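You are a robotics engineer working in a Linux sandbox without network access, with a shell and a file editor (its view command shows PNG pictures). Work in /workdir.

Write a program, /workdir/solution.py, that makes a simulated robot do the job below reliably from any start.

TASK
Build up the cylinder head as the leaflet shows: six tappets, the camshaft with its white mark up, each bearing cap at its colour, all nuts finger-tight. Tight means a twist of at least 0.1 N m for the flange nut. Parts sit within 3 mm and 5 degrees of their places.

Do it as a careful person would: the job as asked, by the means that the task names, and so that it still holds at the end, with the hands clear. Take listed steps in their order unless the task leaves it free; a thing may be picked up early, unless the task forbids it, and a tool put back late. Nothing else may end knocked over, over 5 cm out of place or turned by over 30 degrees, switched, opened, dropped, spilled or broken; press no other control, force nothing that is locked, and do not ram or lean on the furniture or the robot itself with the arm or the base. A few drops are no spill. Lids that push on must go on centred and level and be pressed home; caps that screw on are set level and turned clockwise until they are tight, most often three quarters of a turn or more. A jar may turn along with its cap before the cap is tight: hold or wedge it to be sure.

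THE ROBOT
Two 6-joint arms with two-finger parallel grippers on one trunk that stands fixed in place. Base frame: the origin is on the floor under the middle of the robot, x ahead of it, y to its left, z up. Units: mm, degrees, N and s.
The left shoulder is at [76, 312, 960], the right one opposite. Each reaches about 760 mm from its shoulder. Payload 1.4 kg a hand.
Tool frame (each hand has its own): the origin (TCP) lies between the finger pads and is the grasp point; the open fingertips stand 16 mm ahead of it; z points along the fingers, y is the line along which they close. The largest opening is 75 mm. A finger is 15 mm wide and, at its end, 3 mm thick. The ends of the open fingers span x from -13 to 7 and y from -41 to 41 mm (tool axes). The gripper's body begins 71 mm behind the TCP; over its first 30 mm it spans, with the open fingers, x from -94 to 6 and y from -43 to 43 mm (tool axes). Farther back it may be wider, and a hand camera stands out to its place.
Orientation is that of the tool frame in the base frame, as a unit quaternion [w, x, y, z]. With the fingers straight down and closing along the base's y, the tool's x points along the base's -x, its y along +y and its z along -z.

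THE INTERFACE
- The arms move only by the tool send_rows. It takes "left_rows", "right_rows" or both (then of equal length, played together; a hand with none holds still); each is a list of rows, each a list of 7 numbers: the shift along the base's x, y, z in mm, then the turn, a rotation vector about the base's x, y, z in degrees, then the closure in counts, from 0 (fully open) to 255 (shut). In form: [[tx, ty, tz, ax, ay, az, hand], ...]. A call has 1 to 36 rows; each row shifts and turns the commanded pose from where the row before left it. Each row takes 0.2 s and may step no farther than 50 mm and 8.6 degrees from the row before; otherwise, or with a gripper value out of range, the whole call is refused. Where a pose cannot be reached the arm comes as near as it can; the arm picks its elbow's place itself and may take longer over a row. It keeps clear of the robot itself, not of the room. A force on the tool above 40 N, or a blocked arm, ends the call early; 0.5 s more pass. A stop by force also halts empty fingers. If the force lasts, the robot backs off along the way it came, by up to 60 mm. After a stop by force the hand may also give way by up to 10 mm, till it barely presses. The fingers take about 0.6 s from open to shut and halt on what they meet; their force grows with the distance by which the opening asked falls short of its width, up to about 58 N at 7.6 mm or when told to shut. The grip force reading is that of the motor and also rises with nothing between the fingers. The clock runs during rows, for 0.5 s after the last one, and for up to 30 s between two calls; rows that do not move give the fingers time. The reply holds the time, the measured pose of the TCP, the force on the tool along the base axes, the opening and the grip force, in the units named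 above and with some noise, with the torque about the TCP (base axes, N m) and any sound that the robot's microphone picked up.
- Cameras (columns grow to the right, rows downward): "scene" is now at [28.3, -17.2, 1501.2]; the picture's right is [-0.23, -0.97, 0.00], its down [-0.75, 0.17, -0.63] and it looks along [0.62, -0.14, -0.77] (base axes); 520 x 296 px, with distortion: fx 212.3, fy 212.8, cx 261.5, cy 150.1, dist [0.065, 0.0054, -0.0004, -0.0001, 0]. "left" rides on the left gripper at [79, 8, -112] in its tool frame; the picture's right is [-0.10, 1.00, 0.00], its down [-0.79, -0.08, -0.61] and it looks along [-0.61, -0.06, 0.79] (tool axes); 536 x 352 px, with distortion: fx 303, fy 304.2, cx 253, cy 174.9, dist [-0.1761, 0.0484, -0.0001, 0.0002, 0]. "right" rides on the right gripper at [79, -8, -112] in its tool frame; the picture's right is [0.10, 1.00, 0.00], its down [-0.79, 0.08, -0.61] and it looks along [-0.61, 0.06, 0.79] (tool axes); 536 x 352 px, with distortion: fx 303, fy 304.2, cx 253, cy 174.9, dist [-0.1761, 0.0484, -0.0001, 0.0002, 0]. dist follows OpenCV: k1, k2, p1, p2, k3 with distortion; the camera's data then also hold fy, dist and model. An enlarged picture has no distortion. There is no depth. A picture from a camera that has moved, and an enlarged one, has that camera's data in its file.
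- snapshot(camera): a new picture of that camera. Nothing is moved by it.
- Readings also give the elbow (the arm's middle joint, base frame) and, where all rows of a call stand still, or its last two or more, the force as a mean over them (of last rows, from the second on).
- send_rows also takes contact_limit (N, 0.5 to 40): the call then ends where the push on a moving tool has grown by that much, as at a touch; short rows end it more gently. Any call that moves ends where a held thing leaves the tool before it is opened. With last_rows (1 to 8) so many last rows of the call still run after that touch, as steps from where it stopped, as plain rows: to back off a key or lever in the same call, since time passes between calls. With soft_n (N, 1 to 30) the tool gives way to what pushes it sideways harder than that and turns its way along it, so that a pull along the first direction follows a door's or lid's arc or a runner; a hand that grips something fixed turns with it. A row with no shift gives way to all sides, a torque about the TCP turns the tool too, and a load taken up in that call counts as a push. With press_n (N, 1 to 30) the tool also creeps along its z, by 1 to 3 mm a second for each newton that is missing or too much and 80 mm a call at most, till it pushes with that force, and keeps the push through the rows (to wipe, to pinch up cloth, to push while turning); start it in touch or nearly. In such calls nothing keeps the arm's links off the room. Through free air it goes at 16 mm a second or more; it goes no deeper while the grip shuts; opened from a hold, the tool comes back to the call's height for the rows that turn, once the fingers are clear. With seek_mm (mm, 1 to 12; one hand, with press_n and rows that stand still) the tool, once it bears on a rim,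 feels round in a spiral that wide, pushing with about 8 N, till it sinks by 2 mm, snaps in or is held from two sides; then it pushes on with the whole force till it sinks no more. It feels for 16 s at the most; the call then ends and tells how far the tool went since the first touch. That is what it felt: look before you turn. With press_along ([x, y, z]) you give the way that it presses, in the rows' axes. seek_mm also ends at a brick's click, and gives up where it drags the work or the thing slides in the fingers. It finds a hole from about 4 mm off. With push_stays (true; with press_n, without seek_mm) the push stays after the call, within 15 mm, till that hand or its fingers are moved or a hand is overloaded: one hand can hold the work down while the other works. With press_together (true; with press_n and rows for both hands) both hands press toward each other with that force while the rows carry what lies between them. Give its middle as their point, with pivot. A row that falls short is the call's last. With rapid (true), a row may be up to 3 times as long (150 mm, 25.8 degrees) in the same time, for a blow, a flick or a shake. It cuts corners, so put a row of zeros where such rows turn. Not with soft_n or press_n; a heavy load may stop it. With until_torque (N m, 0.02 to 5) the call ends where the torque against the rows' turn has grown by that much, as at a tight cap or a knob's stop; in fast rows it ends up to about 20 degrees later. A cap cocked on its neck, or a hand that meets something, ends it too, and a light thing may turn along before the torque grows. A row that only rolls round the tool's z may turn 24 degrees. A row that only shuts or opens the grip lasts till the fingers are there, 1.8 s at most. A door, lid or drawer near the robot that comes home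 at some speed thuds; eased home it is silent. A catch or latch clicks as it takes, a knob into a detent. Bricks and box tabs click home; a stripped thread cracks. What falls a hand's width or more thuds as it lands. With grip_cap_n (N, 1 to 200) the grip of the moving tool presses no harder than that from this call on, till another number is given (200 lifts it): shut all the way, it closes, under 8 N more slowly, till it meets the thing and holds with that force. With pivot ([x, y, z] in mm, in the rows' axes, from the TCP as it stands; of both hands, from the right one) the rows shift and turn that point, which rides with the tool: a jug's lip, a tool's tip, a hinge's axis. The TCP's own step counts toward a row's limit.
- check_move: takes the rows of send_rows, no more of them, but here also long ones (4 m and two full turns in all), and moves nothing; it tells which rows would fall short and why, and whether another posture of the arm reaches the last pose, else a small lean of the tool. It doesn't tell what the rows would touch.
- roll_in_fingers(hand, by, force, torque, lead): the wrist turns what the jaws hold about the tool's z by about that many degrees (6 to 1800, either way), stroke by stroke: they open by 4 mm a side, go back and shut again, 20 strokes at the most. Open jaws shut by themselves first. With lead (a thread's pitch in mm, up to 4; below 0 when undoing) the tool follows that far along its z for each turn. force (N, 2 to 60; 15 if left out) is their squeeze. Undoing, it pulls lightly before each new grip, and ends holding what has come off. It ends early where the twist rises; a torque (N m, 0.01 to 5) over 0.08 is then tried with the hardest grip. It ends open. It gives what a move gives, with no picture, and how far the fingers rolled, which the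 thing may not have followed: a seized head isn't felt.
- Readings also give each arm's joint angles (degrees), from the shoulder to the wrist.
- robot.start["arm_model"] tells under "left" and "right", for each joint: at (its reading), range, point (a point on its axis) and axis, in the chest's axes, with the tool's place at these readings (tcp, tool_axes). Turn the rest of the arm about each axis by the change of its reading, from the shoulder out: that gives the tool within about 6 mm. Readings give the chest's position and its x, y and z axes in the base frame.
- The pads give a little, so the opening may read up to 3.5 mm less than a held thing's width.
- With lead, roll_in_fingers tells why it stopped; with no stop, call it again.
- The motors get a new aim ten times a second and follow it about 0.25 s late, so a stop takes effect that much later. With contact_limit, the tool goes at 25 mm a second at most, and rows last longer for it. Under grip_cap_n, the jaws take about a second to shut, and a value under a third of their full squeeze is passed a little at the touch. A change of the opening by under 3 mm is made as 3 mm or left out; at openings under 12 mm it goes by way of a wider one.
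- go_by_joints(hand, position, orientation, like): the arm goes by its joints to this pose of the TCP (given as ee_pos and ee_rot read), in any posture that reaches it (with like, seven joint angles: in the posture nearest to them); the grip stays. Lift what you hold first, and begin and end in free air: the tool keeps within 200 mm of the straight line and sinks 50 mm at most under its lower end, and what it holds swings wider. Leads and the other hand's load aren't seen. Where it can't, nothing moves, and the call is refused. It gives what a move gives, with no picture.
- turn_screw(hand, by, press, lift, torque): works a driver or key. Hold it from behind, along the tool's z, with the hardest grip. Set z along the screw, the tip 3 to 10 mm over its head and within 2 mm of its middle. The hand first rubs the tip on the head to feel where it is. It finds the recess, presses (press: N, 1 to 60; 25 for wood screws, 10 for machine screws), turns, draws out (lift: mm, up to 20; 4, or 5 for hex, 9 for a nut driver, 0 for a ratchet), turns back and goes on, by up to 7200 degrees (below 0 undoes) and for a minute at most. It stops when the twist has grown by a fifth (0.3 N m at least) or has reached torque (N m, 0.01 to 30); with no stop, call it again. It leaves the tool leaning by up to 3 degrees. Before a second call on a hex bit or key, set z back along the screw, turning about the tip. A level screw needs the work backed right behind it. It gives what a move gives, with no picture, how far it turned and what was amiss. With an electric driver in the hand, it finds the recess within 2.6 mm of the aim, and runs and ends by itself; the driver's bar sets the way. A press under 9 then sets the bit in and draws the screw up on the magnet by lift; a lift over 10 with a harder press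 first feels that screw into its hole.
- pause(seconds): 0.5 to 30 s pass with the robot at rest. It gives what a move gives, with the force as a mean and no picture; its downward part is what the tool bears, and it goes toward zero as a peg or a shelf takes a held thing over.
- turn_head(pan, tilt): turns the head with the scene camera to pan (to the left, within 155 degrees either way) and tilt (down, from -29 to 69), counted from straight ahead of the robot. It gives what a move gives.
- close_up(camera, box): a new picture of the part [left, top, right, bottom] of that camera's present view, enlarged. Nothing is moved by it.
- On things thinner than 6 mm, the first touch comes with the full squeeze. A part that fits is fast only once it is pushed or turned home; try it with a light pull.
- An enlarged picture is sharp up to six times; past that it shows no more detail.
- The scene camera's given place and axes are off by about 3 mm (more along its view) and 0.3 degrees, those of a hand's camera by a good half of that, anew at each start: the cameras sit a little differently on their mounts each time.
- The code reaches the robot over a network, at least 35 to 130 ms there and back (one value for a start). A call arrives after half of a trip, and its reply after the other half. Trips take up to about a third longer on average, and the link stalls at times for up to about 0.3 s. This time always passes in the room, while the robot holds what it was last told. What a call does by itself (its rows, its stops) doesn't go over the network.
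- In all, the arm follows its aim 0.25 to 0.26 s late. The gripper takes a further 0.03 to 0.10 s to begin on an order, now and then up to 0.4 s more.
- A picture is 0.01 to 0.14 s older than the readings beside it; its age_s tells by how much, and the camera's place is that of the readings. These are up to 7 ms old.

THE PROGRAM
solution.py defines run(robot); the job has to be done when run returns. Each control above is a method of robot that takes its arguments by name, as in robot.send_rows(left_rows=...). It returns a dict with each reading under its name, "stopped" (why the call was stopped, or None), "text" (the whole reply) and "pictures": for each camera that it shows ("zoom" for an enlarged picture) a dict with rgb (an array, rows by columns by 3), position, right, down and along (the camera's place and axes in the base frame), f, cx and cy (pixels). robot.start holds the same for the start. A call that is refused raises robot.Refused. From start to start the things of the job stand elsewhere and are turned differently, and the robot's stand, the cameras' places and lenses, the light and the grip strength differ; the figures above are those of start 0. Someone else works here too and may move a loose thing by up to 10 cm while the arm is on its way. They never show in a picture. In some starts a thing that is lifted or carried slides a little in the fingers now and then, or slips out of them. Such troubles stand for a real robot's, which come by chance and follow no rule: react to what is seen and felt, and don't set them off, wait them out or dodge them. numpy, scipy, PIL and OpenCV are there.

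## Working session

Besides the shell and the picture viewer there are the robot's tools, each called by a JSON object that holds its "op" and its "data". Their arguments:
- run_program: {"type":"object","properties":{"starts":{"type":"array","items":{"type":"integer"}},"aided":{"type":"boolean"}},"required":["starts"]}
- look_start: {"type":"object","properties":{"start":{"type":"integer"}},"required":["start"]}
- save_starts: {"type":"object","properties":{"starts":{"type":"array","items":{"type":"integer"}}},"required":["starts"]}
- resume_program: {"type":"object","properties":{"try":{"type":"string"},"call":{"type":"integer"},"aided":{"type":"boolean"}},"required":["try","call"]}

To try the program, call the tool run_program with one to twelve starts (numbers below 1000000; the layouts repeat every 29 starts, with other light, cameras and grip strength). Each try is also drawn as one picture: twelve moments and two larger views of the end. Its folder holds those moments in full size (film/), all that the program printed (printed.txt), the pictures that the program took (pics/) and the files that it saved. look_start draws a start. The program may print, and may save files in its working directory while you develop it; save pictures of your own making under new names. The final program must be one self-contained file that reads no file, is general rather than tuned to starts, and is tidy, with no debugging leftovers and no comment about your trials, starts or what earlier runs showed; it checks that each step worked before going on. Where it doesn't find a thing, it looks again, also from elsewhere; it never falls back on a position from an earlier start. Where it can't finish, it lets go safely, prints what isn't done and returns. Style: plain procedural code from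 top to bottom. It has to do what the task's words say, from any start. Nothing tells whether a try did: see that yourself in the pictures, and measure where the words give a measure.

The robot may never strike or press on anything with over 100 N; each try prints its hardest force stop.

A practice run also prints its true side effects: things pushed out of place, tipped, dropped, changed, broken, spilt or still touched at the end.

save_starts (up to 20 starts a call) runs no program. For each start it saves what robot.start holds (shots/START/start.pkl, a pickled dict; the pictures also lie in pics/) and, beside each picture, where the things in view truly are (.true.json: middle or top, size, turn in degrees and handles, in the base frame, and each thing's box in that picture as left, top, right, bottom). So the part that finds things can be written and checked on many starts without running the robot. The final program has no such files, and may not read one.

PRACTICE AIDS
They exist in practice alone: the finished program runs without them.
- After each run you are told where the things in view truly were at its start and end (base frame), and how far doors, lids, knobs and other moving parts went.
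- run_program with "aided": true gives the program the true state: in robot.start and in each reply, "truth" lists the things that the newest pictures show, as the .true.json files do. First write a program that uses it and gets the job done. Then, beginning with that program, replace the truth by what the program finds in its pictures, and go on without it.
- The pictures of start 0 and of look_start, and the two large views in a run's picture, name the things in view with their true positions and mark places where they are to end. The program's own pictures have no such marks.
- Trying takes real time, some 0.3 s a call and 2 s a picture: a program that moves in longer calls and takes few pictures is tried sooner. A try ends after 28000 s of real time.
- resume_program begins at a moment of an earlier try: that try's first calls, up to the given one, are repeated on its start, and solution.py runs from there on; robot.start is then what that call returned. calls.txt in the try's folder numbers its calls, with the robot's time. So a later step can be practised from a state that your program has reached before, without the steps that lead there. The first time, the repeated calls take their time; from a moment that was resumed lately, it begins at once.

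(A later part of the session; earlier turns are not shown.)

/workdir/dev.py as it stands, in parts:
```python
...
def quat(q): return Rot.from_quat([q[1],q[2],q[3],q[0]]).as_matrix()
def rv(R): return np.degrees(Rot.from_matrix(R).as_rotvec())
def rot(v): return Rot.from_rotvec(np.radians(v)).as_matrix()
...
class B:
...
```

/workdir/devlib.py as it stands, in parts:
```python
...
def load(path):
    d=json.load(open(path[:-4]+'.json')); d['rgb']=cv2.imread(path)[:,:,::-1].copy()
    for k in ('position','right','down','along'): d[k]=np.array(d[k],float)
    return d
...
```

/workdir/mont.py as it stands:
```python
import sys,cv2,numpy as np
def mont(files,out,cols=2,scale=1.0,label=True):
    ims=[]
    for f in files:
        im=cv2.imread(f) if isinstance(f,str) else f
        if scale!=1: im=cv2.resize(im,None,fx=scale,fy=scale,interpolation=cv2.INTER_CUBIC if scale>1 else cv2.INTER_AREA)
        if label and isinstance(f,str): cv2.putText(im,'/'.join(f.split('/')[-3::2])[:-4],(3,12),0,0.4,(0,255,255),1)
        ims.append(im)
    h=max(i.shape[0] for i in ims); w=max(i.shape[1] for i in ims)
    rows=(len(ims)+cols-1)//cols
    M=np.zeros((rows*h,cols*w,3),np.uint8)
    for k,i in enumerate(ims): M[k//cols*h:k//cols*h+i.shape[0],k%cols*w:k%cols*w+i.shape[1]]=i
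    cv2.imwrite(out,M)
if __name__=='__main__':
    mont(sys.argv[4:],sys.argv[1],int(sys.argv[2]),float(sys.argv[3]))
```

{"op": "run_program", "data": {"starts": [16]}}

```text
start 16: the program ran to its end; ended at 284 s after 313 calls; force stops 0; side effects: none; picture: runs/007_start16/film.png
truly, at the start (base frame, mm): bucket tappet middle [486.0, 161.0, 752.0], turned -11.0 degrees; bucket tappet middle [442.0, 275.0, 752.0], turned 33.0 degrees; bucket tappet middle [594.0, 180.0, 752.0], turned 5.0 degrees; bucket tappet middle [592.0, 340.0, 752.0], turned -74.0 degrees; bucket tappet middle [541.0, 243.0, 752.0], turned -61.0 degrees; camshaft middle [256.0, -215.0, 775.0], turned -94.0 degrees; red-marked bearing cap middle [523.0, -318.0, 749.0], turned 22.0 degrees; yellow-marked bearing cap middle [478.0, -427.0, 749.0], turned 131.0 degrees; blue-marked bearing cap middle [364.0, -250.0, 749.0], turned -161.0 degrees; flange nut middle [253.0, -20.0, 745.0], turned -165.0 degrees; flange nut middle [274.0, 179.0, 745.0], turned 117.0 degrees; flange nut middle [261.0, 226.0, 745.0], turned 71.0 degrees; flange nut middle [329.0, 9.0, 745.0], turned -63.0 degrees; flange nut middle [260.0, 126.0, 745.0], turned -28.0 degrees; flange nut middle [382.0, 191.0, 745.0], turned 46.0 degrees; camshaft cradle middle [254.0, -228.0, 757.0], turned -94.0 degrees
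truly, at the end (base frame, mm): bucket tappet middle [486.0, 161.0, 752.0], turned -11.0 degrees; bucket tappet middle [442.0, 275.0, 752.0], turned 33.0 degrees; bucket tappet middle [594.0, 180.0, 752.0], turned 5.0 degrees; bucket tappet middle [592.0, 340.0, 752.0], turned -74.0 degrees; bucket tappet middle [541.0, 243.0, 752.0], turned -61.0 degrees; camshaft middle [256.0, -215.0, 775.0], turned -94.0 degrees; red-marked bearing cap middle [523.0, -318.0, 749.0], turned 22.0 degrees; yellow-marked bearing cap middle [478.0, -427.0, 749.0], turned 131.0 degrees; blue-marked bearing cap middle [364.0, -250.0, 749.0], turned -161.0 degrees; flange nut middle [253.0, -20.0, 745.0], turned -165.0 degrees; flange nut middle [274.0, 179.0, 745.0], turned 117.0 degrees; flange nut middle [261.0, 226.0, 745.0], turned 71.0 degrees; flange nut middle [329.0, 9.0, 745.0], turned -63.0 degrees; flange nut middle [260.0, 126.0, 745.0], turned -28.0 degrees; flange nut middle [382.0, 191.0, 745.0], turned 46.0 degrees; camshaft cradle middle [254.0, -228.0, 757.0], turned -94.0 degrees
39.9] err [ 0.9 -1.9  3.9] [ 0.1 -1.1  0. ] F [-5.4, -4.8, -1.2] q [35.9, 41.9, 0.0, 56.2, 80.8, 90.6, 15.9] 75.0
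191 view t 170.9 p [ 454.4 -109.3  918.3] err [-0.6  0.7 -7.7] [-1.1  1.2 -0.7] F [4.6, 2.6, 0.7] q [22.5, 24.4, 0.0, 90.1, 42.3, 73.1, -33.3] 75.0
196 gap t 175.2 p [ 430.1 -108.2  954.6] err [ 0.1  1.8 -5.4] [-0.6  1.3  0.6] F [2.9, 1.6, -0.1] q [34.0, -1.4, 0.0, 129.6, -4.6, 110.1, 12.4] 75.0
199 gap t 177.7 p [ 430.3 -108.3  954.6] err [ 0.3  1.7 -5.4] [-0.7  0.9  0.4] F [3.2, 1.7, -1.0] q [34.2, -1.4, 0.0, 129.8, -5.1, 110.4, 12.3] 50.0
202 gap t 179.7 p [ 430.2 -108.4  954.5] err [ 0.2  1.6 -5.5] [-0.7  0.9  0.4] F [2.2, 0.8, -0.3] q [34.2, -1.4, 0.0, 129.8, -5.1, 110.5, 12.4] 26.0
205 gap t 181.7 p [ 430.1 -108.5  954.4] err [ 0.1  1.5 -5.6] [-0.7  0.9  0.4] F [3.2, 1.3, 0.1] q [34.2, -1.4, 0.0, 129.9, -5.1, 110.4, 12.3] 12.9
208 gap t 183.7 p [ 429.9 -108.4  954.4] err [-0.1  1.6 -5.6] [-0.6  0.9  0.3] F [3.5, 2.7, 0.6] q [34.2, -1.4, 0.0, 129.9, -5.1, 110.5, 12.5] 0.0
212 part t 188.8 p [ 487.4 -312.6  831.9] err [-5.6  5.4  2.9] [ 0.8  0.  -0.2] F [-5.4, 0.0, -0.1] q [-0.5, 45.0, 0.0, 75.2, 55.2, 87.3, -22.2] 75.0
215 part t 191.0 p [ 490.  -315.4  819.9] err [-3.   2.6 -9.1] [-0.4  1.5 -0. ] F [4.3, 0.0, -0.7] q [-5.4, 27.0, 0.0, 112.8, 10.0, 75.3, -23.2] 75.0
218 part t 193.4 p [ 335.7 -246.9  825.5] err [ 1.7  3.1 -3.5] [ 0.7 -0.   0.3] F [2.7, 0.7, -0.6] q [11.3, 16.8, 0.0, 121.8, 36.4, 88.7, -7.9] 75.0
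221 part t 195.7 p [ 332.8 -248.2  826.7] err [-1.2  1.8 -2.3] [-0.3  1.  -0.3] F [2.6, 1.6, -0.2] q [8.7, -5.1, 0.0, 151.8, -0.2, 84.4, -8.3] 75.0
224 part t 198.1 p [ 223.2 -214.8  853.8] err [-2.8  0.2 -1.2] [ 0.5 -0.2  0.2] F [-2.7, -1.5, -1.2] q [23.1, -7.9, 0.0, 141.3, 42.0, 91.9, 26.8] 75.0
227 part t 200.3 p [ 224.7 -212.9  855.7] err [-1.3  2.1  0.7] [0.2 1.1 0.4] F [3.2, 0.2, 2.3] q [39.7, -33.3, 0.0, 159.4, 27.7, 112.4, 38.0] 75.0
230 part t 202.5 p [ 225.9 -121.9  852.7] err [-0.1 -1.9 -2.3] [-0.3 -0.4 -0.1] F [-1.2, -3.3, -0.6] q [42.3, 4.2, 0.0, 129.7, 42.5, 94.0, 46.3] 75.0
233 part t 204.7 p [ 223.7 -119.   853.3] err [-2.3  1.  -1.7] [-0.2  1.4  0.3] F [0.7, -0.1, 0.4] q [59.7, -8.6, 0.0, 144.4, 27.8, 119.8, 58.9] 75.0
236 part t 206.3 p [ 229.9 -233.5  854.7] err [ 3.9 66.5 -0.3] [ -1.4 -12.1  -2.3] F [0.5, 1.1, -0.3] q [22.7, -19.8, 0.0, 149.5, 35.3, 98.5, 27.8] 75.0
239 part t 208.0 p [ 224.3 -232.2  855.8] err [-1.7 67.8  0.8] [0.5 4.2 0.5] F [1.9, -0.3, 1.9] q [30.9, -35.4, 0.0, 159.5, 29.6, 106.6, 30.5] 75.0
```

```bash
cd /workdir; d=$(ls -d runs/*|tail -1); echo $d; grep -E "STOP|gap" $d/printed.txt | cut -c1-30,150-; python3 - <<'E'
import pickle,glob,cv2
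from mont import mont
d=sorted(glob.glob('runs/*'))[-1]
P=[(f,pickle.load(open(f,'rb'))) for f in sorted(glob.glob(d+'/my/*.pkl'))]
def lab(f,p):
    im=p['rgb'][:,:,::-1].copy(); cv2.putText(im,f[-7:-4],(3,15),0,.6,(0,255,255),2); return im
mont([lab(f,p) for f,p in P if p['tag']=='fingers'][:10],'tmp/a.png',4,0.75)
mont([lab(f,p) for f,p in P if p['tag']=='part'][1::2],'tmp/b.png',4,0.75)
print([(f[-7:-4],p['f']) for f,p in P if p['tag']=='fingers'])
E
```

```text
runs/007_start16
48 gap t 40.3 p [454.1  42.2 9
51 gap t 42.3 p [454.6  41.4 9
54 gap t 44.3 p [455.9  40.3 9
57 gap t 46.3 p [455.9  40.2 9
60 gap t 48.4 p [455.9  40.1 9
196 gap t 175.2 p [ 430.1 -108
199 gap t 177.7 p [ 430.3 -108
202 gap t 179.7 p [ 430.2 -108
205 gap t 181.7 p [ 430.1 -108
208 gap t 183.7 p [ 429.9 -108
[('049', 255.0), ('050', 748.6), ('052', 255.0), ('053', 748.6), ('055', 255.0), ('056', 748.6), ('058', 255.0), ('059', 748.6), ('061', 255.0), ('062', 748.6), ('197', 255.0), ('198', 748.6), ('200', 255.0), ('201', 748.6), ('203', 255.0), ('204', 748.6), ('206', 255.0), ('207', 748.6), ('209', 255.0), ('210', 748.6)]
```

View /workdir/tmp/a.png

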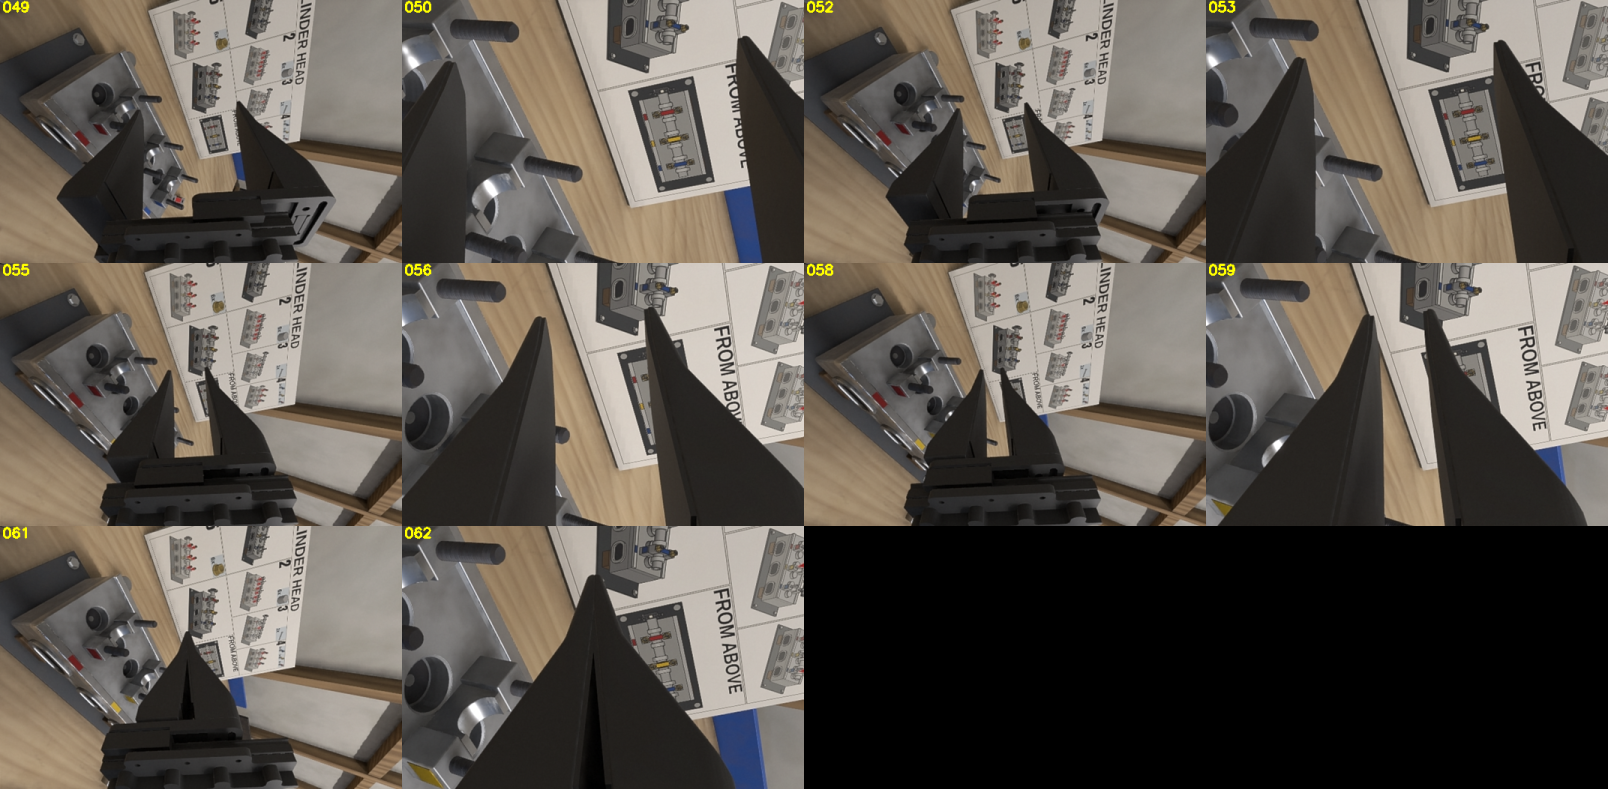

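View /workdir/tmp/b.png

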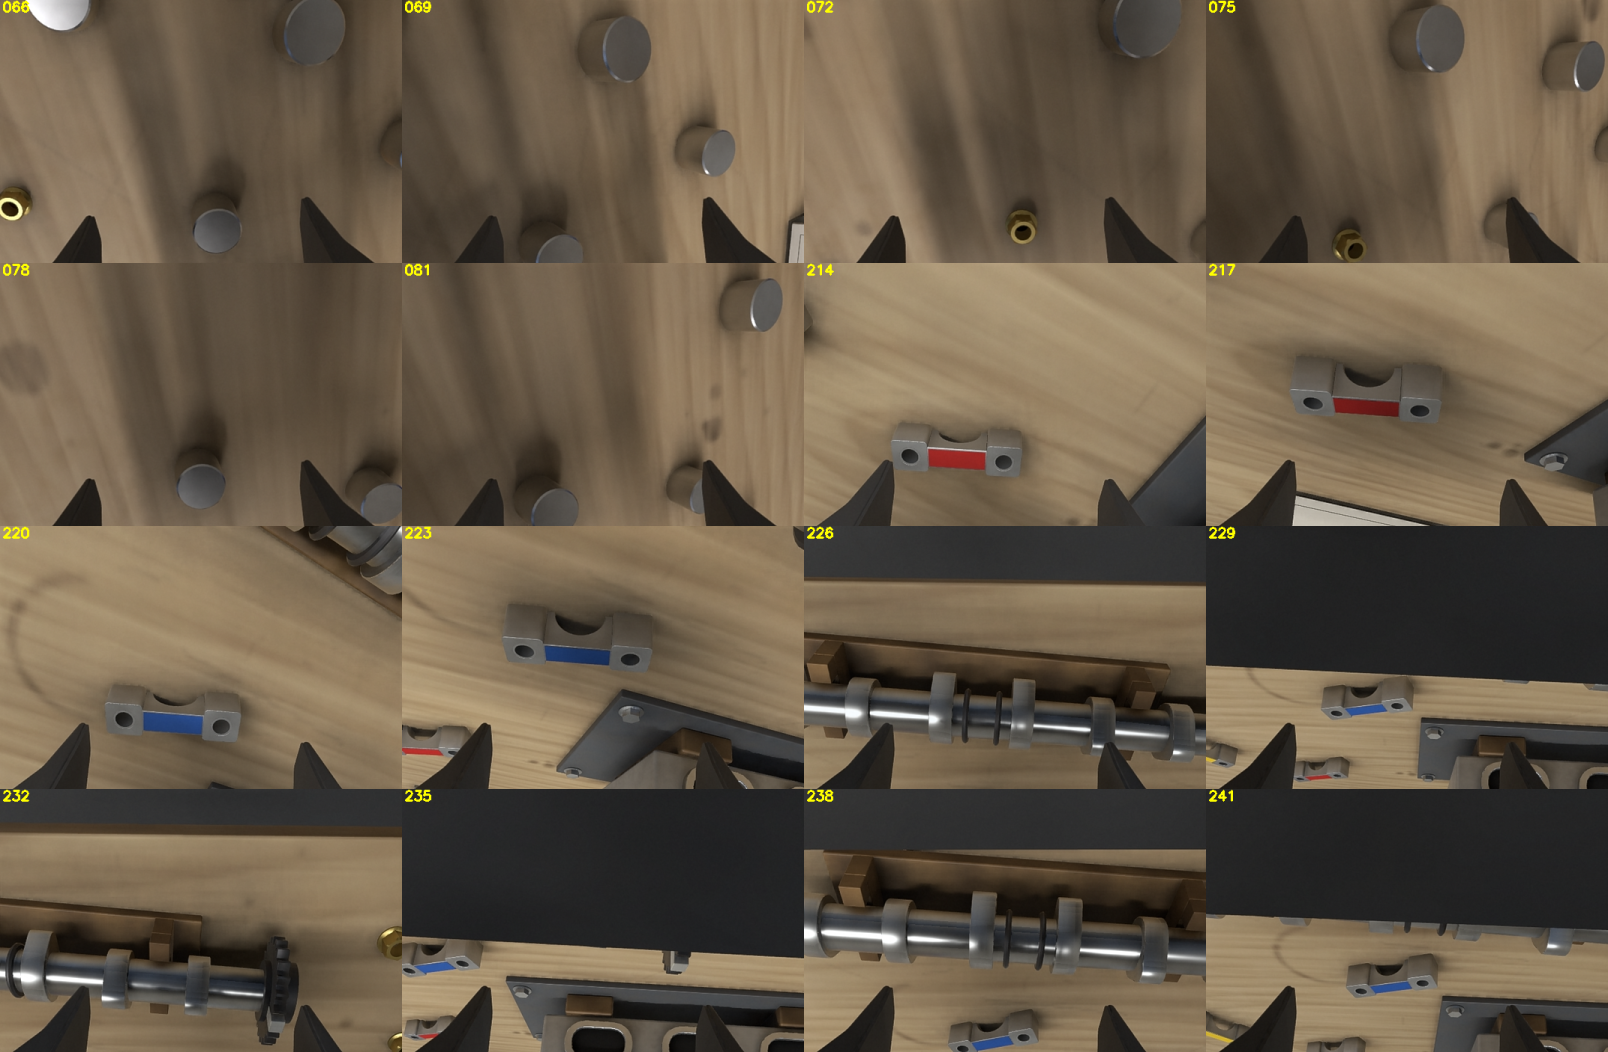

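```bash
cd /workdir
python3 - <<'E'
from dev import *
from mont import mont
ims=[]
for n in ('197','198','206','207'):
    p=pickle.load(open(f'runs/007_start16/my/{n}.pkl','rb'))
    im=(255*(np.clip(p['rgb'][:,:,::-1]/90.,0,1))**.8).astype('u1'); im=cv2.resize(im,None,fx=1.5,fy=1.5,interpolation=cv2.INTER_CUBIC); ims.append(im)
    R=quat(p['read']['right_ee_rot']); P=np.array(p['read']['right_ee_pos'])
    np.set_printoptions(precision=3)
    print(n,p['f'],p['cx'],p['cy'],R.T@(p['position']-P),R.T@p['right'],R.T@p['down'],R.T@p['along'])
mont(ims,'tmp/a.png',2)
for r in pickle.load(open('runs/007_start16/log.pkl','rb'))[:50]:
    if r[1]=='send_rows': print(r[0],r[3]['left_ee_pos'],r[3]['left_joint angles'],r[3]['stopped'],[l for l in r[3]['text'].split('\n') if ':' not in l or 'short' in l])
E
```

```text
197 255.0 252.2 174.2 [  79.676   -8.415 -112.808] [0.097 0.995 0.001] [-0.786  0.077 -0.614] [-0.611  0.059  0.79 ]
198 748.6 262.7 164.8 [  79.676   -8.415 -112.808] [0.097 0.995 0.   ] [-0.786  0.077 -0.614] [-0.611  0.059  0.79 ]
206 255.0 252.2 174.2 [  79.553   -8.494 -112.859] [0.098 0.995 0.001] [-0.786  0.078 -0.613] [-0.61   0.059  0.79 ]
207 748.6 262.7 164.8 [  79.553   -8.494 -112.859] [0.098 0.995 0.001] [-0.786  0.078 -0.613] [-0.61   0.059  0.79 ]
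1 [225.2, 495.6, 1019.0] [-43.0, 4.0, 0.0, 91.6, 84.6, 90.5, -41.6] None []
2 [225.4, 496.8, 1019.2] [-43.0, 4.1, 0.0, 91.5, 84.6, 90.5, -42.4] None []
6 [373.2, 102.6, 1001.2] [31.9, 18.2, 0.0, 77.8, 69.4, 89.5, 1.1] None []
7 [409.9, 13.5, 929.6] [39.1, 38.1, 0.0, 64.4, 63.2, 91.6, 8.3] None []
11 [403.8, -50.0, 931.8] [46.6, 44.9, 0.0, 52.7, 67.2, 103.6, 44.0] None []
15 [425.9, -85.0, 915.2] [47.4, 44.5, 0.0, 59.4, 48.2, 94.7, 7.2] None []
19 [445.6, 49.2, 932.7] [34.5, 44.7, 0.0, 52.2, 74.8, 83.4, -44.5] None []
23 [456.6, 75.0, 930.5] [34.5, 45.6, 0.0, 52.0, 80.9, 89.0, -74.8] None []
27 [472.9, 60.6, 914.2] [40.0, 45.0, 0.0, 60.4, 73.5, 104.0, -99.5] None []
31 [458.5, 46.0, 933.0] [40.7, 56.5, 0.0, 34.0, 86.9, 102.1, -49.7] None ['left hand out of reach, approached as far as the arm can: row 8 (row 8: joint 4 at its end (1 is at the shoulder); short by 3.0 mm and 3.0 degrees)']
35 [461.4, 12.5, 907.4] [46.5, 24.6, 0.0, 107.3, 10.0, 108.0, -85.8] None []
39 [426.1, -13.9, 939.7] [48.2, 53.4, 0.0, 37.6, 85.7, 97.8, -72.3] None ['left hand out of reach, approached as far as the arm can: row 7 (row 7: joint 4 at its end (1 is at the shoulder); short by 5.0 mm and 5.0 degrees)']
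43 [481.5, 41.2, 915.2] [34.3, 22.7, 0.0, 100.8, 27.6, 84.6, -116.6] None ['left hand out of reach, approached as far as the arm can: row 8 (row 8: joint 6 at its end (1 is at the shoulder); short by 11.0 mm and 6.0 degrees)']
47 [453.1, 40.3, 954.4] [50.3, 19.6, 0.0, 114.4, -2.6, 128.8, -72.3] None []
48 [454.1, 42.2, 958.1] [50.4, 19.6, 0.0, 114.2, -3.2, 130.2, -71.4] None []
```

View /workdir/tmp/a.png

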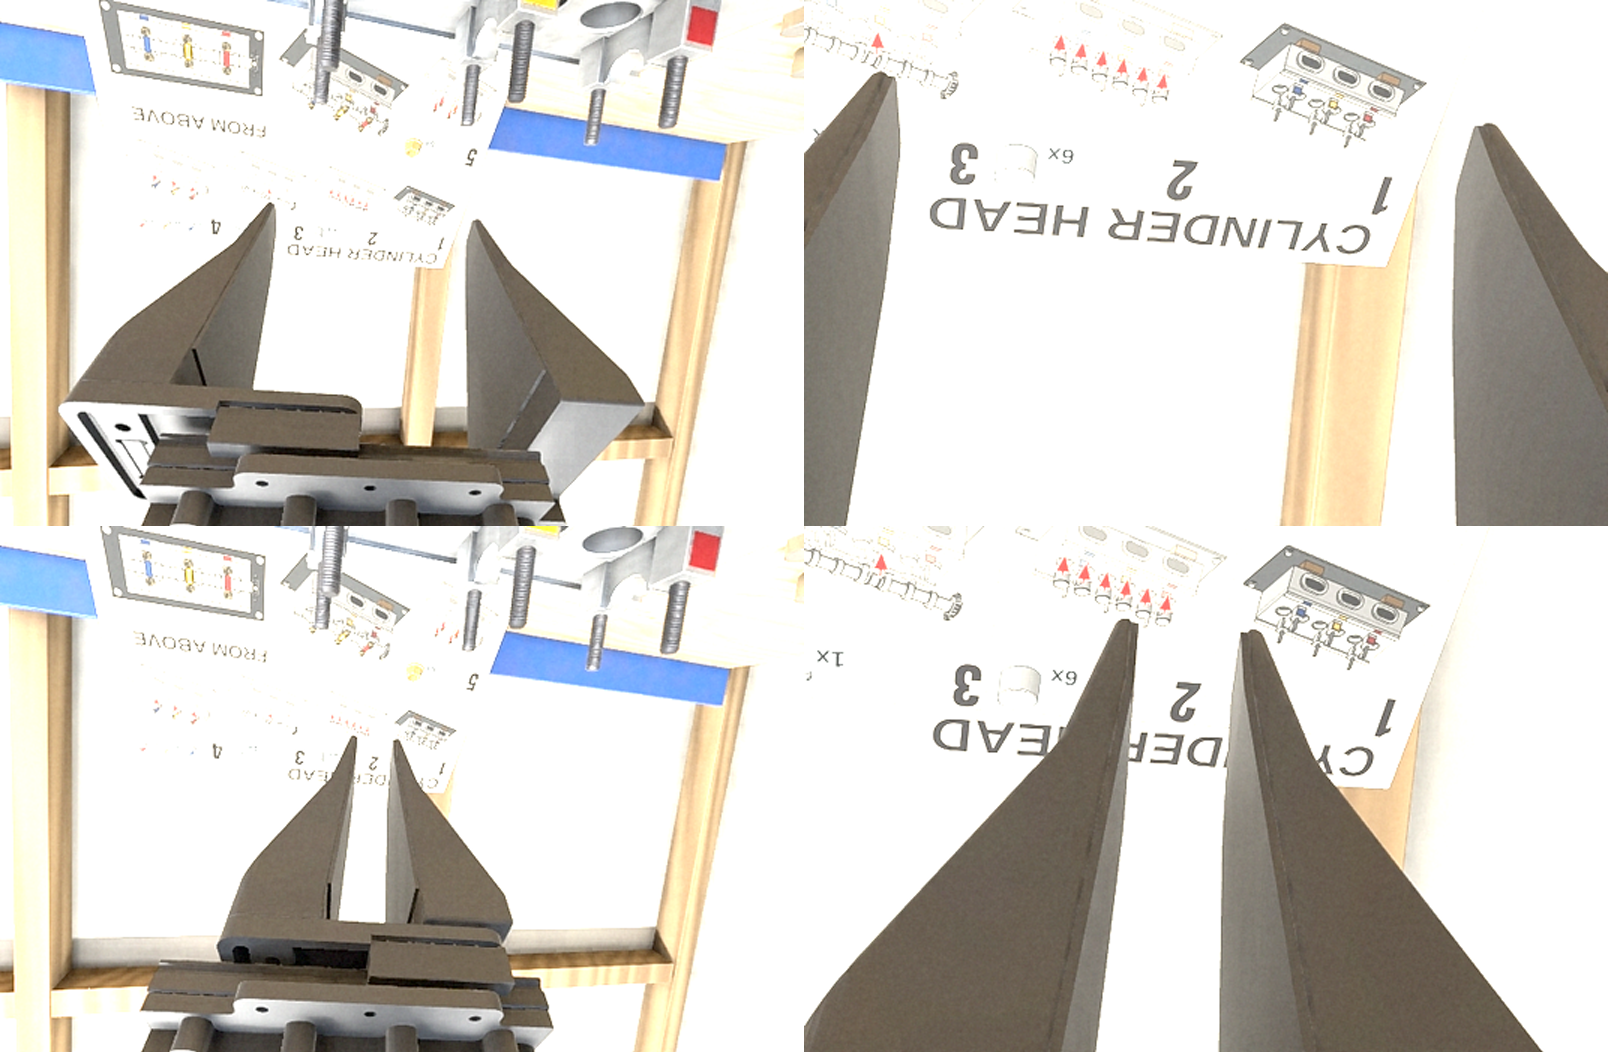

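```bash
cd /workdir
python3 - <<'E'
from dev import *
P={n:pickle.load(open(f'runs/007_start16/my/{n}.pkl','rb')) for n in ('197','198','206','207')}
off={'197':(0,0),'198':(804,0),'206':(0,526),'207':(804,526)}
def ray(n,u,v):
    p=P[n];R=quat(p['read']['right_ee_rot']); T=np.array(p['read']['right_ee_pos'])
    u=(u-off[n][0]+.5)/1.5-.5;v=(v-off[n][1]+.5)/1.5-.5
    d=p['along']+p['right']*(u-p['cx'])/p['f']+p['down']*(v-p['cy'])/p['f']
    return R.T@(p['position']-T),R.T@d/np.linalg.norm(d),p['read']['right_finger_gap']
def tri(sg,*obs):
    A=np.zeros((3,3));b=np.zeros(3)
    for o in obs:
        c,d,g=ray(*o); c=c-[0,sg*g/2,0]; M=np.eye(3)-np.outer(d,d);A+=M;b+=M@c
    return np.linalg.solve(A,b)
print(tri(-1,('198',884,74),('207',1130,622)),tri(-1,('197',228,258),('207',1066,738)),tri(-1,('197',120,330),('206',252,864)),tri(-1,('197',66,398),('206',222,935)))
print(tri(1,('198',1486,126),('207',1250,632)),tri(1,('197',512,272),('207',1316,766)),tri(1,('197',628,377),('206',508,893)),tri(1,('197',643,403),('206',512,920)))
def pl(sg,*o):
    c,d,g=ray(*o); return c+d*(sg*g/2-c[1])/d[1]
for o in [('198',1478,128),('198',1468,160),('198',1456,195),('198',1453,300),('198',1457,520),('197',472,445),('198',1520,230),('198',1605,420),('197',545,370),('197',555,400)]: print(o,pl(1,*o))
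for o in [('198',892,78),('198',899,145),('198',885,290),('198',850,520),('198',850,150),('198',806,225),('197',192,347)]: print(o,pl(-1,*o))
E
```

```text
[ 6.2 -3.7 12.8] [ 10.   -8.5 -22.6] [  4.9 -25.8 -50.6] [  4.4 -27.1 -68.9]
[ 6.5 -1.2 12.2] [  6.    5.  -16.2] [  4.4  24.5 -54.4] [  6.3  22.5 -63.1]
('198', 1478, 128) [ 2.5 37.5 18.4]
('198', 1468, 160) [-2.9 37.5 18.7]
('198', 1456, 195) [-9.4 37.5 19.4]
('198', 1453, 300) [-19.7  37.5   8.2]
('198', 1457, 520) [-36.6  37.5 -17.1]
('197', 472, 445) [-50.6  37.5 -45.8]
('198', 1520, 230) [ 3.4 37.5 -5.9]
('198', 1605, 420) [  5.7  37.5 -38.8]
('197', 545, 370) [  9.1  37.5 -57.8]
('197', 555, 400) [  8.2  37.5 -65.1]
('198', 892, 78) [ 12.2 -37.5   1.9]
('198', 899, 145) [  2.5 -37.5   2.7]
('198', 885, 290) [-10.5 -37.5  -9.3]
('198', 850, 520) [-25.2 -37.5 -32. ]
('198', 850, 150) [ 14.6 -37.5 -17. ]
('198', 806, 225) [ 16.6 -37.5 -32.3]
('197', 192, 347) [ 20.3 -37.5 -66.4]
```

```bash
cd /workdir
cat > geo.py <<'E'
from dev import *
G0=dict(pz=-82.,px=70,py=160,r1=53,r0=45.3,rl=127,rh=4.3,m1=51.8,m0=45.6,mw=9,p1=32,p0=14,pw=8,ph=24,cw=7,c0=8,c1=22,cx=32.2,sx=24,sh=56,sr=4,rb=13.5,ox=54,oz=-42,ow=12,oh=9,oy=80,wy=6)
def line(a,b,n):
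    a=np.array(a,float);b=np.array(b,float); t=(np.arange(n)+.7)/(n+.4)
    return a+t[:,None]*(b-a),np.tile((b-a)/np.linalg.norm(b-a),(n,1))
def loop(pts,ns): return [line(pts[i],pts[(i+1)%len(pts)],ns[i%len(ns)]) for i in range(len(pts))]
def ring(c,r,n):
    a=(np.arange(n)+.5)*2*np.pi/n; z=0*a
    return np.array(c)+r*np.c_[np.cos(a),np.sin(a),z],np.c_[-np.sin(a),np.cos(a),z]
def sil(c,r,z0,z1,eye,n):
    d=eye[:2]-c; D=np.linalg.norm(d); a0=np.arctan2(d[1],d[0]); da=np.arccos(min(1,r/D))
    return [line([c[0]+r*np.cos(a),c[1]+r*np.sin(a),z0],[c[0]+r*np.cos(a),c[1]+r*np.sin(a),z1],n) for a in (a0-da,a0+da)]
def edges(g,eye):
    globals().update(g); E=[];lab=[]
    def add(name,L):
        for e in L: E.append(e); lab.extend([name]*len(e[0]))
    for y in (-80,0,80):
        add('mark',loop([(-m1,y-mw,rh),(-m1,y+mw,rh),(-m0,y+mw,rh),(-m0,y-mw,rh)],[6,3]))
        add('square',loop([(-cx,y-cw,c0),(-cx,y+cw,c0),(-cx,y+cw,c1),(-cx,y-cw,c1)],[5]))
        for s in (-1,1):
            add('stud',sil(np.array([s*sx,y]),sr,ph+2,sh-1,eye,7)); add('studtop',[ring([s*sx,y,sh],sr,8)])
            add('post',loop([(s*p1,y-pw,ph),(s*p1,y+pw,ph),(s*p0,y+pw,ph),(s*p0,y-pw,ph)],[4]))
            add('postv',[line((s*x,y+t*pw,0),(s*x,y+t*pw,ph),4) for x in (p1,) for t in (-1,1)])
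            add('bore',[ring([0,y+20*s,0],rb,20)])
        a=np.linspace(-1.3,1.3,6); yy=y/80*oy
        add('port',[line((-ox,yy-ow,oz+s*oh),(-ox,yy+ow,oz+s*oh),5) for s in (-1,1)]+[(np.c_[0*a-ox,yy+s*(ow+oh*np.cos(a)),oz+oh*np.sin(a)],np.c_[0*a,-s*np.sin(a),np.cos(a)]) for s in (-1,1)])
    add('plate',loop([(-px,-py,pz),(-px,py,pz),(px,py,pz),(px,-py,pz)],[24,12]))
    for s in (-1,1): add('rail',loop([(s*r1,-rl,rh),(s*r1,rl,rh),(s*r0,rl,rh),(s*r0,-rl,rh)],[20,2]))
    return np.vstack([e[0] for e in E]),np.vstack([e[1] for e in E]),np.array(lab)
def boxes(g):
    globals().update(g); B=[(-50,-125,-66,50,125,-.3),(-r1,-rl,-4,-r0,rl,rh-.3),(r0,-rl,-4,r1,rl,rh-.3)]
    for y in (-80,0,80):
        B+=[(-p1,y-pw,0,-p0,y+pw,ph),(p0,y-pw,0,p1,y+pw,ph),(-p0,y-6,0,p0,y+6,14)]
        B+=[(s*sx-3,y-3,0,s*sx+3,y+3,sh) for s in (-1,1)]
    return np.array(B,float)
def hidden(P,eye,B):
    d=eye-P; d/=np.linalg.norm(d,axis=1)[:,None]; inv=1/np.where(abs(d)<1e-9,1e-9,d)
    a=(B[None,:,:3]+.3-P[:,None])*inv[:,None]; b=(B[None,:,3:]-.3-P[:,None])*inv[:,None]
    t0=np.minimum(a,b).max(2); t1=np.maximum(a,b).min(2)
    return ((t1>np.maximum(t0,0)+.5)&(t1>2.5)).any(1)
def campose(p):
    R=np.stack([p['right'],p['down'],p['along']],1); u,_,v=np.linalg.svd(R); return np.array(p['position']),u@v
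def pix(p,c): return c[...,:2]/c[...,2:]*p['f']+[p['cx'],p['cy']]
def fingermask(p):
    h=p['cam']; m=np.zeros(p['rgb'].shape[:2],'u1')
    if h=='scene': return m
    C,Rc=campose(p); R=quat(p['read'][h+'_ee_rot']); T=np.array(p['read'][h+'_ee_pos']); g=p['read'][h+'_finger_gap']/2
    parts=[[(x,s*(g+y),z) for x,z,t in sec for y in (-3,t+3)] for s in (-1,1) for sec in ([(9,15,3),(-7,15,3),(10,-20,7),(-30,-20,7)],[(10,-20,7),(-30,-20,7),(10,-52,27),(-52,-52,27),(10,-70,29),(-70,-70,29)])]
    parts.append([(x,y,z) for x in (-80,8) for y in (-55,55) for z in (-62,-100)])
    for q in parts:
        uv=pix(p,(np.array(q)@R.T+T-C)@Rc); cv2.fillConvexPoly(m,cv2.convexHull(np.clip(uv,-5000,5000).astype('i4')),1)
    return m
def prep(p):
    if 'img' not in p: p['img']=cv2.GaussianBlur(np.sqrt(p['rgb'].astype('f4')/255),(0,0),.7); p['mask']=fingermask(p)
def search(p,C,R,P,T,rng):
    c=(P-C)@R; uv=pix(p,c); t=pix(p,c+T@R*.1)-uv; L=np.linalg.norm(t,axis=1); t/=L[:,None]+1e-9; n=np.c_[-t[:,1],t[:,0]]
    H,W=p['mask'].shape; ok=(c[:,2]>20)&(uv[:,0]>4)&(uv[:,0]<W-5)&(uv[:,1]>4)&(uv[:,1]<H-5)&(L>.025*p['f']/c[:,2])
    ok[ok]&=p['mask'][uv[ok,1].astype(int),uv[ok,0].astype(int)]==0
    s=np.arange(-rng-1,rng+1.01,.5); pr=0
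    for k in (-1.5,0,1.5):
        xy=(uv[:,None]+s[None,:,None]*n[:,None]+k*t[:,None]).astype('f4'); pr=pr+cv2.remap(p['img'],xy[...,0],xy[...,1],cv2.INTER_LINEAR,borderMode=cv2.BORDER_REPLICATE)/3
    g=np.linalg.norm(pr[:,2:]-pr[:,:-2],axis=2); s=s[1:-1]
    pk=(g[:,1:-1]>=g[:,2:])&(g[:,1:-1]>g[:,:-2]); a,b,c_=g[:,:-2],g[:,1:-1],g[:,2:]
    off=s[1:-1]+.25*(a-c_)/np.minimum(a-2*b+c_,-1e-9)
    st=np.where(pk,b,0); idx=np.argsort(-st,1)[:,:4]
    return ok,uv,n,np.take_along_axis(off,idx,1),np.take_along_axis(st,idx,1)
def choose(r,st,sig):
    w=st/(st+.04)*np.exp(-.5*(r/sig)**2)*(st>.012)*(st/(st.max(1,keepdims=True)+1e-9))**.5; k=w.argmax(1)[:,None]
    return np.take_along_axis(r,k,1)[:,0],np.take_along_axis(w,k,1)[:,0],k
def fit(views,C,R,g,stages=((14,7),(8,3.5),(5,1.8),(3,1))):
    for rng,sig in stages:
        P,T,lab=edges(g,C); vis=~hidden(P,C,boxes(g)); S=[]
        for p in views:
            prep(p); z=1 if sig<1.5 else p['f']/255
            ok,uv,n,off,st=search(p,C,R,P,T,int(rng*z)); ok&=vis
            S.append((p,np.where(ok)[0],n[ok],(uv[ok]*n[ok]).sum(1)[:,None]+off[ok],st[ok],sig*z))
        for it in range(5):
            A=[];b=[];out=[]
            for p,i,n,tg,st,sg in S:
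                c=(P[i]-C)@R; r,w,k=choose(tg-(pix(p,c)*n).sum(1)[:,None],st,sg)
                d=np.c_[n,-(n*c[:,:2]).sum(1)/c[:,2]]*p['f']/c[:,2:]; J=np.c_[d,np.cross(c,d)*np.pi/180]
                A.append(J*np.sqrt(w)[:,None]/sg); b.append(r*np.sqrt(w)/sg); out.append((p,i,n,np.take_along_axis(tg,k,1)[:,0],w,r))
            A=np.vstack(A);b=np.concatenate(b); x=np.linalg.solve(A.T@A+np.diag([.02]*3+[.2]*3),A.T@b)
            R=R@rot(x[3:]).T; C=C-R@x[:3]
    return C,R,out
def coarse(views,C,R,g):
    best=None; p=views[0]
    for a in (-4,-2,0,2,4):
        for b in (-4,-2,0,2,4):
            c,r,o=fit([p],C,R@rot([a,b,0]),g,((8,4),(5,2),(3,1))); s=o[0][4].sum()
            if best is None or s>best[0]: best=(s,c,r)
    return best[1:]
def draw(p,C,R,g,sc=1.5):
    P,T,lab=edges(g,C); v=~hidden(P,C,boxes(g)); im=cv2.resize(p['rgb'][:,:,::-1],None,fx=sc,fy=sc,interpolation=cv2.INTER_CUBIC)
    for u in pix(p,(P[v]-C)@R): cv2.circle(im,tuple(np.clip((u+.5)*sc*16-8,-1e6,1e6).astype(int)),16,(0,255,0),-1,cv2.LINE_AA,4)
    return im
E
cat > ba1.py <<'E'
from geo import *
import glob
from mont import mont
A=[pickle.load(open(f,'rb')) for f in sorted(glob.glob('runs/007_start16/my/*.pkl'))]
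Hd=[p for p in A if p['tag']=='head']; V=[Hd[i:i+3] for i in range(0,len(Hd),3)]+[[p for p in A if p['tag']=='scenehead']]
H=np.array([475,-50,826.]); g=dict(G0); poses=[]
for v in V:
    C,R=campose(v[0]); c,r=coarse(v,C-H,R,g); c,r,o=fit(v,c,r,g,((5,1.8),(3,1))); poses.append((c,r))
    print(v[0]['cam'],c-C+H,rv(r@R.T),[(len(a[1]),round(a[4].mean(),2)) for a in o])
pickle.dump((V,poses),open('tmp/ba1.pkl','wb'))
mont([draw(V[i][k],*poses[i],g) for i,k in ((0,0),(1,1),(3,2),(20,0))],'tmp/a.png',2)
E
time python3 ba1.py
```

```text
left [-4.1  3.1 -6. ] [-0.9 -0.   1.1] [(476, np.float64(0.58)), (299, np.float64(0.52)), (206, np.float64(0.46))]
left [-4.5  2.2 -5.3] [-0.9  0.1  1. ] [(532, np.float64(0.55)), (352, np.float64(0.45)), (327, np.float64(0.46))]
left [-3.2  4.6 -7.5] [-0.5  0.4  0.9] [(447, np.float64(0.53)), (212, np.float64(0.45)), (292, np.float64(0.45))]
left [-4.   5.5 -9.9] [-1.8  0.   1.3] [(538, np.float64(0.55)), (211, np.float64(0.49)), (166, np.float64(0.43))]
left [-1.3  5.6 -9.9] [-1.7  0.9  1.6] [(339, np.float64(0.63)), (109, np.float64(0.53)), (152, np.float64(0.53))]
left [-2.1  4.7 -6.2] [-0.5  0.2  1.8] [(233, np.float64(0.56)), (53, np.float64(0.37)), (106, np.float64(0.42))]
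left [-2.1  4.9 -5.2] [-0.8  0.2  1.2] [(430, np.float64(0.55)), (172, np.float64(0.51)), (107, np.float64(0.41))]
left [ 0.7  5.9 -6.2] [-0.6  1.1  0.3] [(463, np.float64(0.55)), (203, np.float64(0.4)), (79, np.float64(0.44))]
left [ 5.2  2.2 -3.6] [-0.2  1.5  1.6] [(368, np.float64(0.47)), (176, np.float64(0.21)), (257, np.float64(0.12))]
left [-1.9  5.6 -4.6] [-0.7  0.9  0.8] [(399, np.float64(0.54)), (157, np.float64(0.37)), (184, np.float64(0.4))]
right [-3.6  3.7 -4.1] [-1.1 -0.3 -1.5] [(470, np.float64(0.55)), (251, np.float64(0.49)), (217, np.float64(0.4))]
right [-0.4  3.7 -7.2] [-0.8 -0.8 -1.4] [(535, np.float64(0.55)), (353, np.float64(0.46)), (319, np.float64(0.47))]
right [-3.   3.1 -4.9] [-1.2  0.  -1.7] [(414, np.float64(0.54)), (335, np.float64(0.47)), (165, np.float64(0.43))]
right [-7.2  1.7 -7.5] [-0.4 -1.1 -1.1] [(589, np.float64(0.53)), (285, np.float64(0.46)), (182, np.float64(0.47))]
right [-2.8  1.  -4. ] [-1.   0.3 -1.1] [(328, np.float64(0.55)), (170, np.float64(0.48)), (69, np.float64(0.43))]
right [-4.9 -2.  -3.7] [-1.2 -0.8 -1.5] [(229, np.float64(0.56)), (110, np.float64(0.51)), (27, np.float64(0.55))]
right [-1.7  6.1 -8.4] [-1.3 -1.1 -1. ] [(578, np.float64(0.56)), (180, np.float64(0.46)), (358, np.float64(0.45))]
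right [-1.9  2.2 -7.3] [-0.3  0.  -1.5] [(465, np.float64(0.53)), (252, np.float64(0.42)), (307, np.float64(0.42))]
right [-3.1  2.9 -7.7] [-1.1 -1.6 -1.1] [(547, np.float64(0.53)), (319, np.float64(0.45)), (104, np.float64(0.49))]
right [-3.6  2.6 -5.7] [-0.8  0.4 -1. ] [(471, np.float64(0.53)), (265, np.float64(0.45)), (309, np.float64(0.46))]
scene [-2.5  0.5 -0.7] [-0.2 -0.4  0.2] [(675, np.float64(0.61))]
real	0m19.448s
user	0m18.022s
sys	0m0.980s
```

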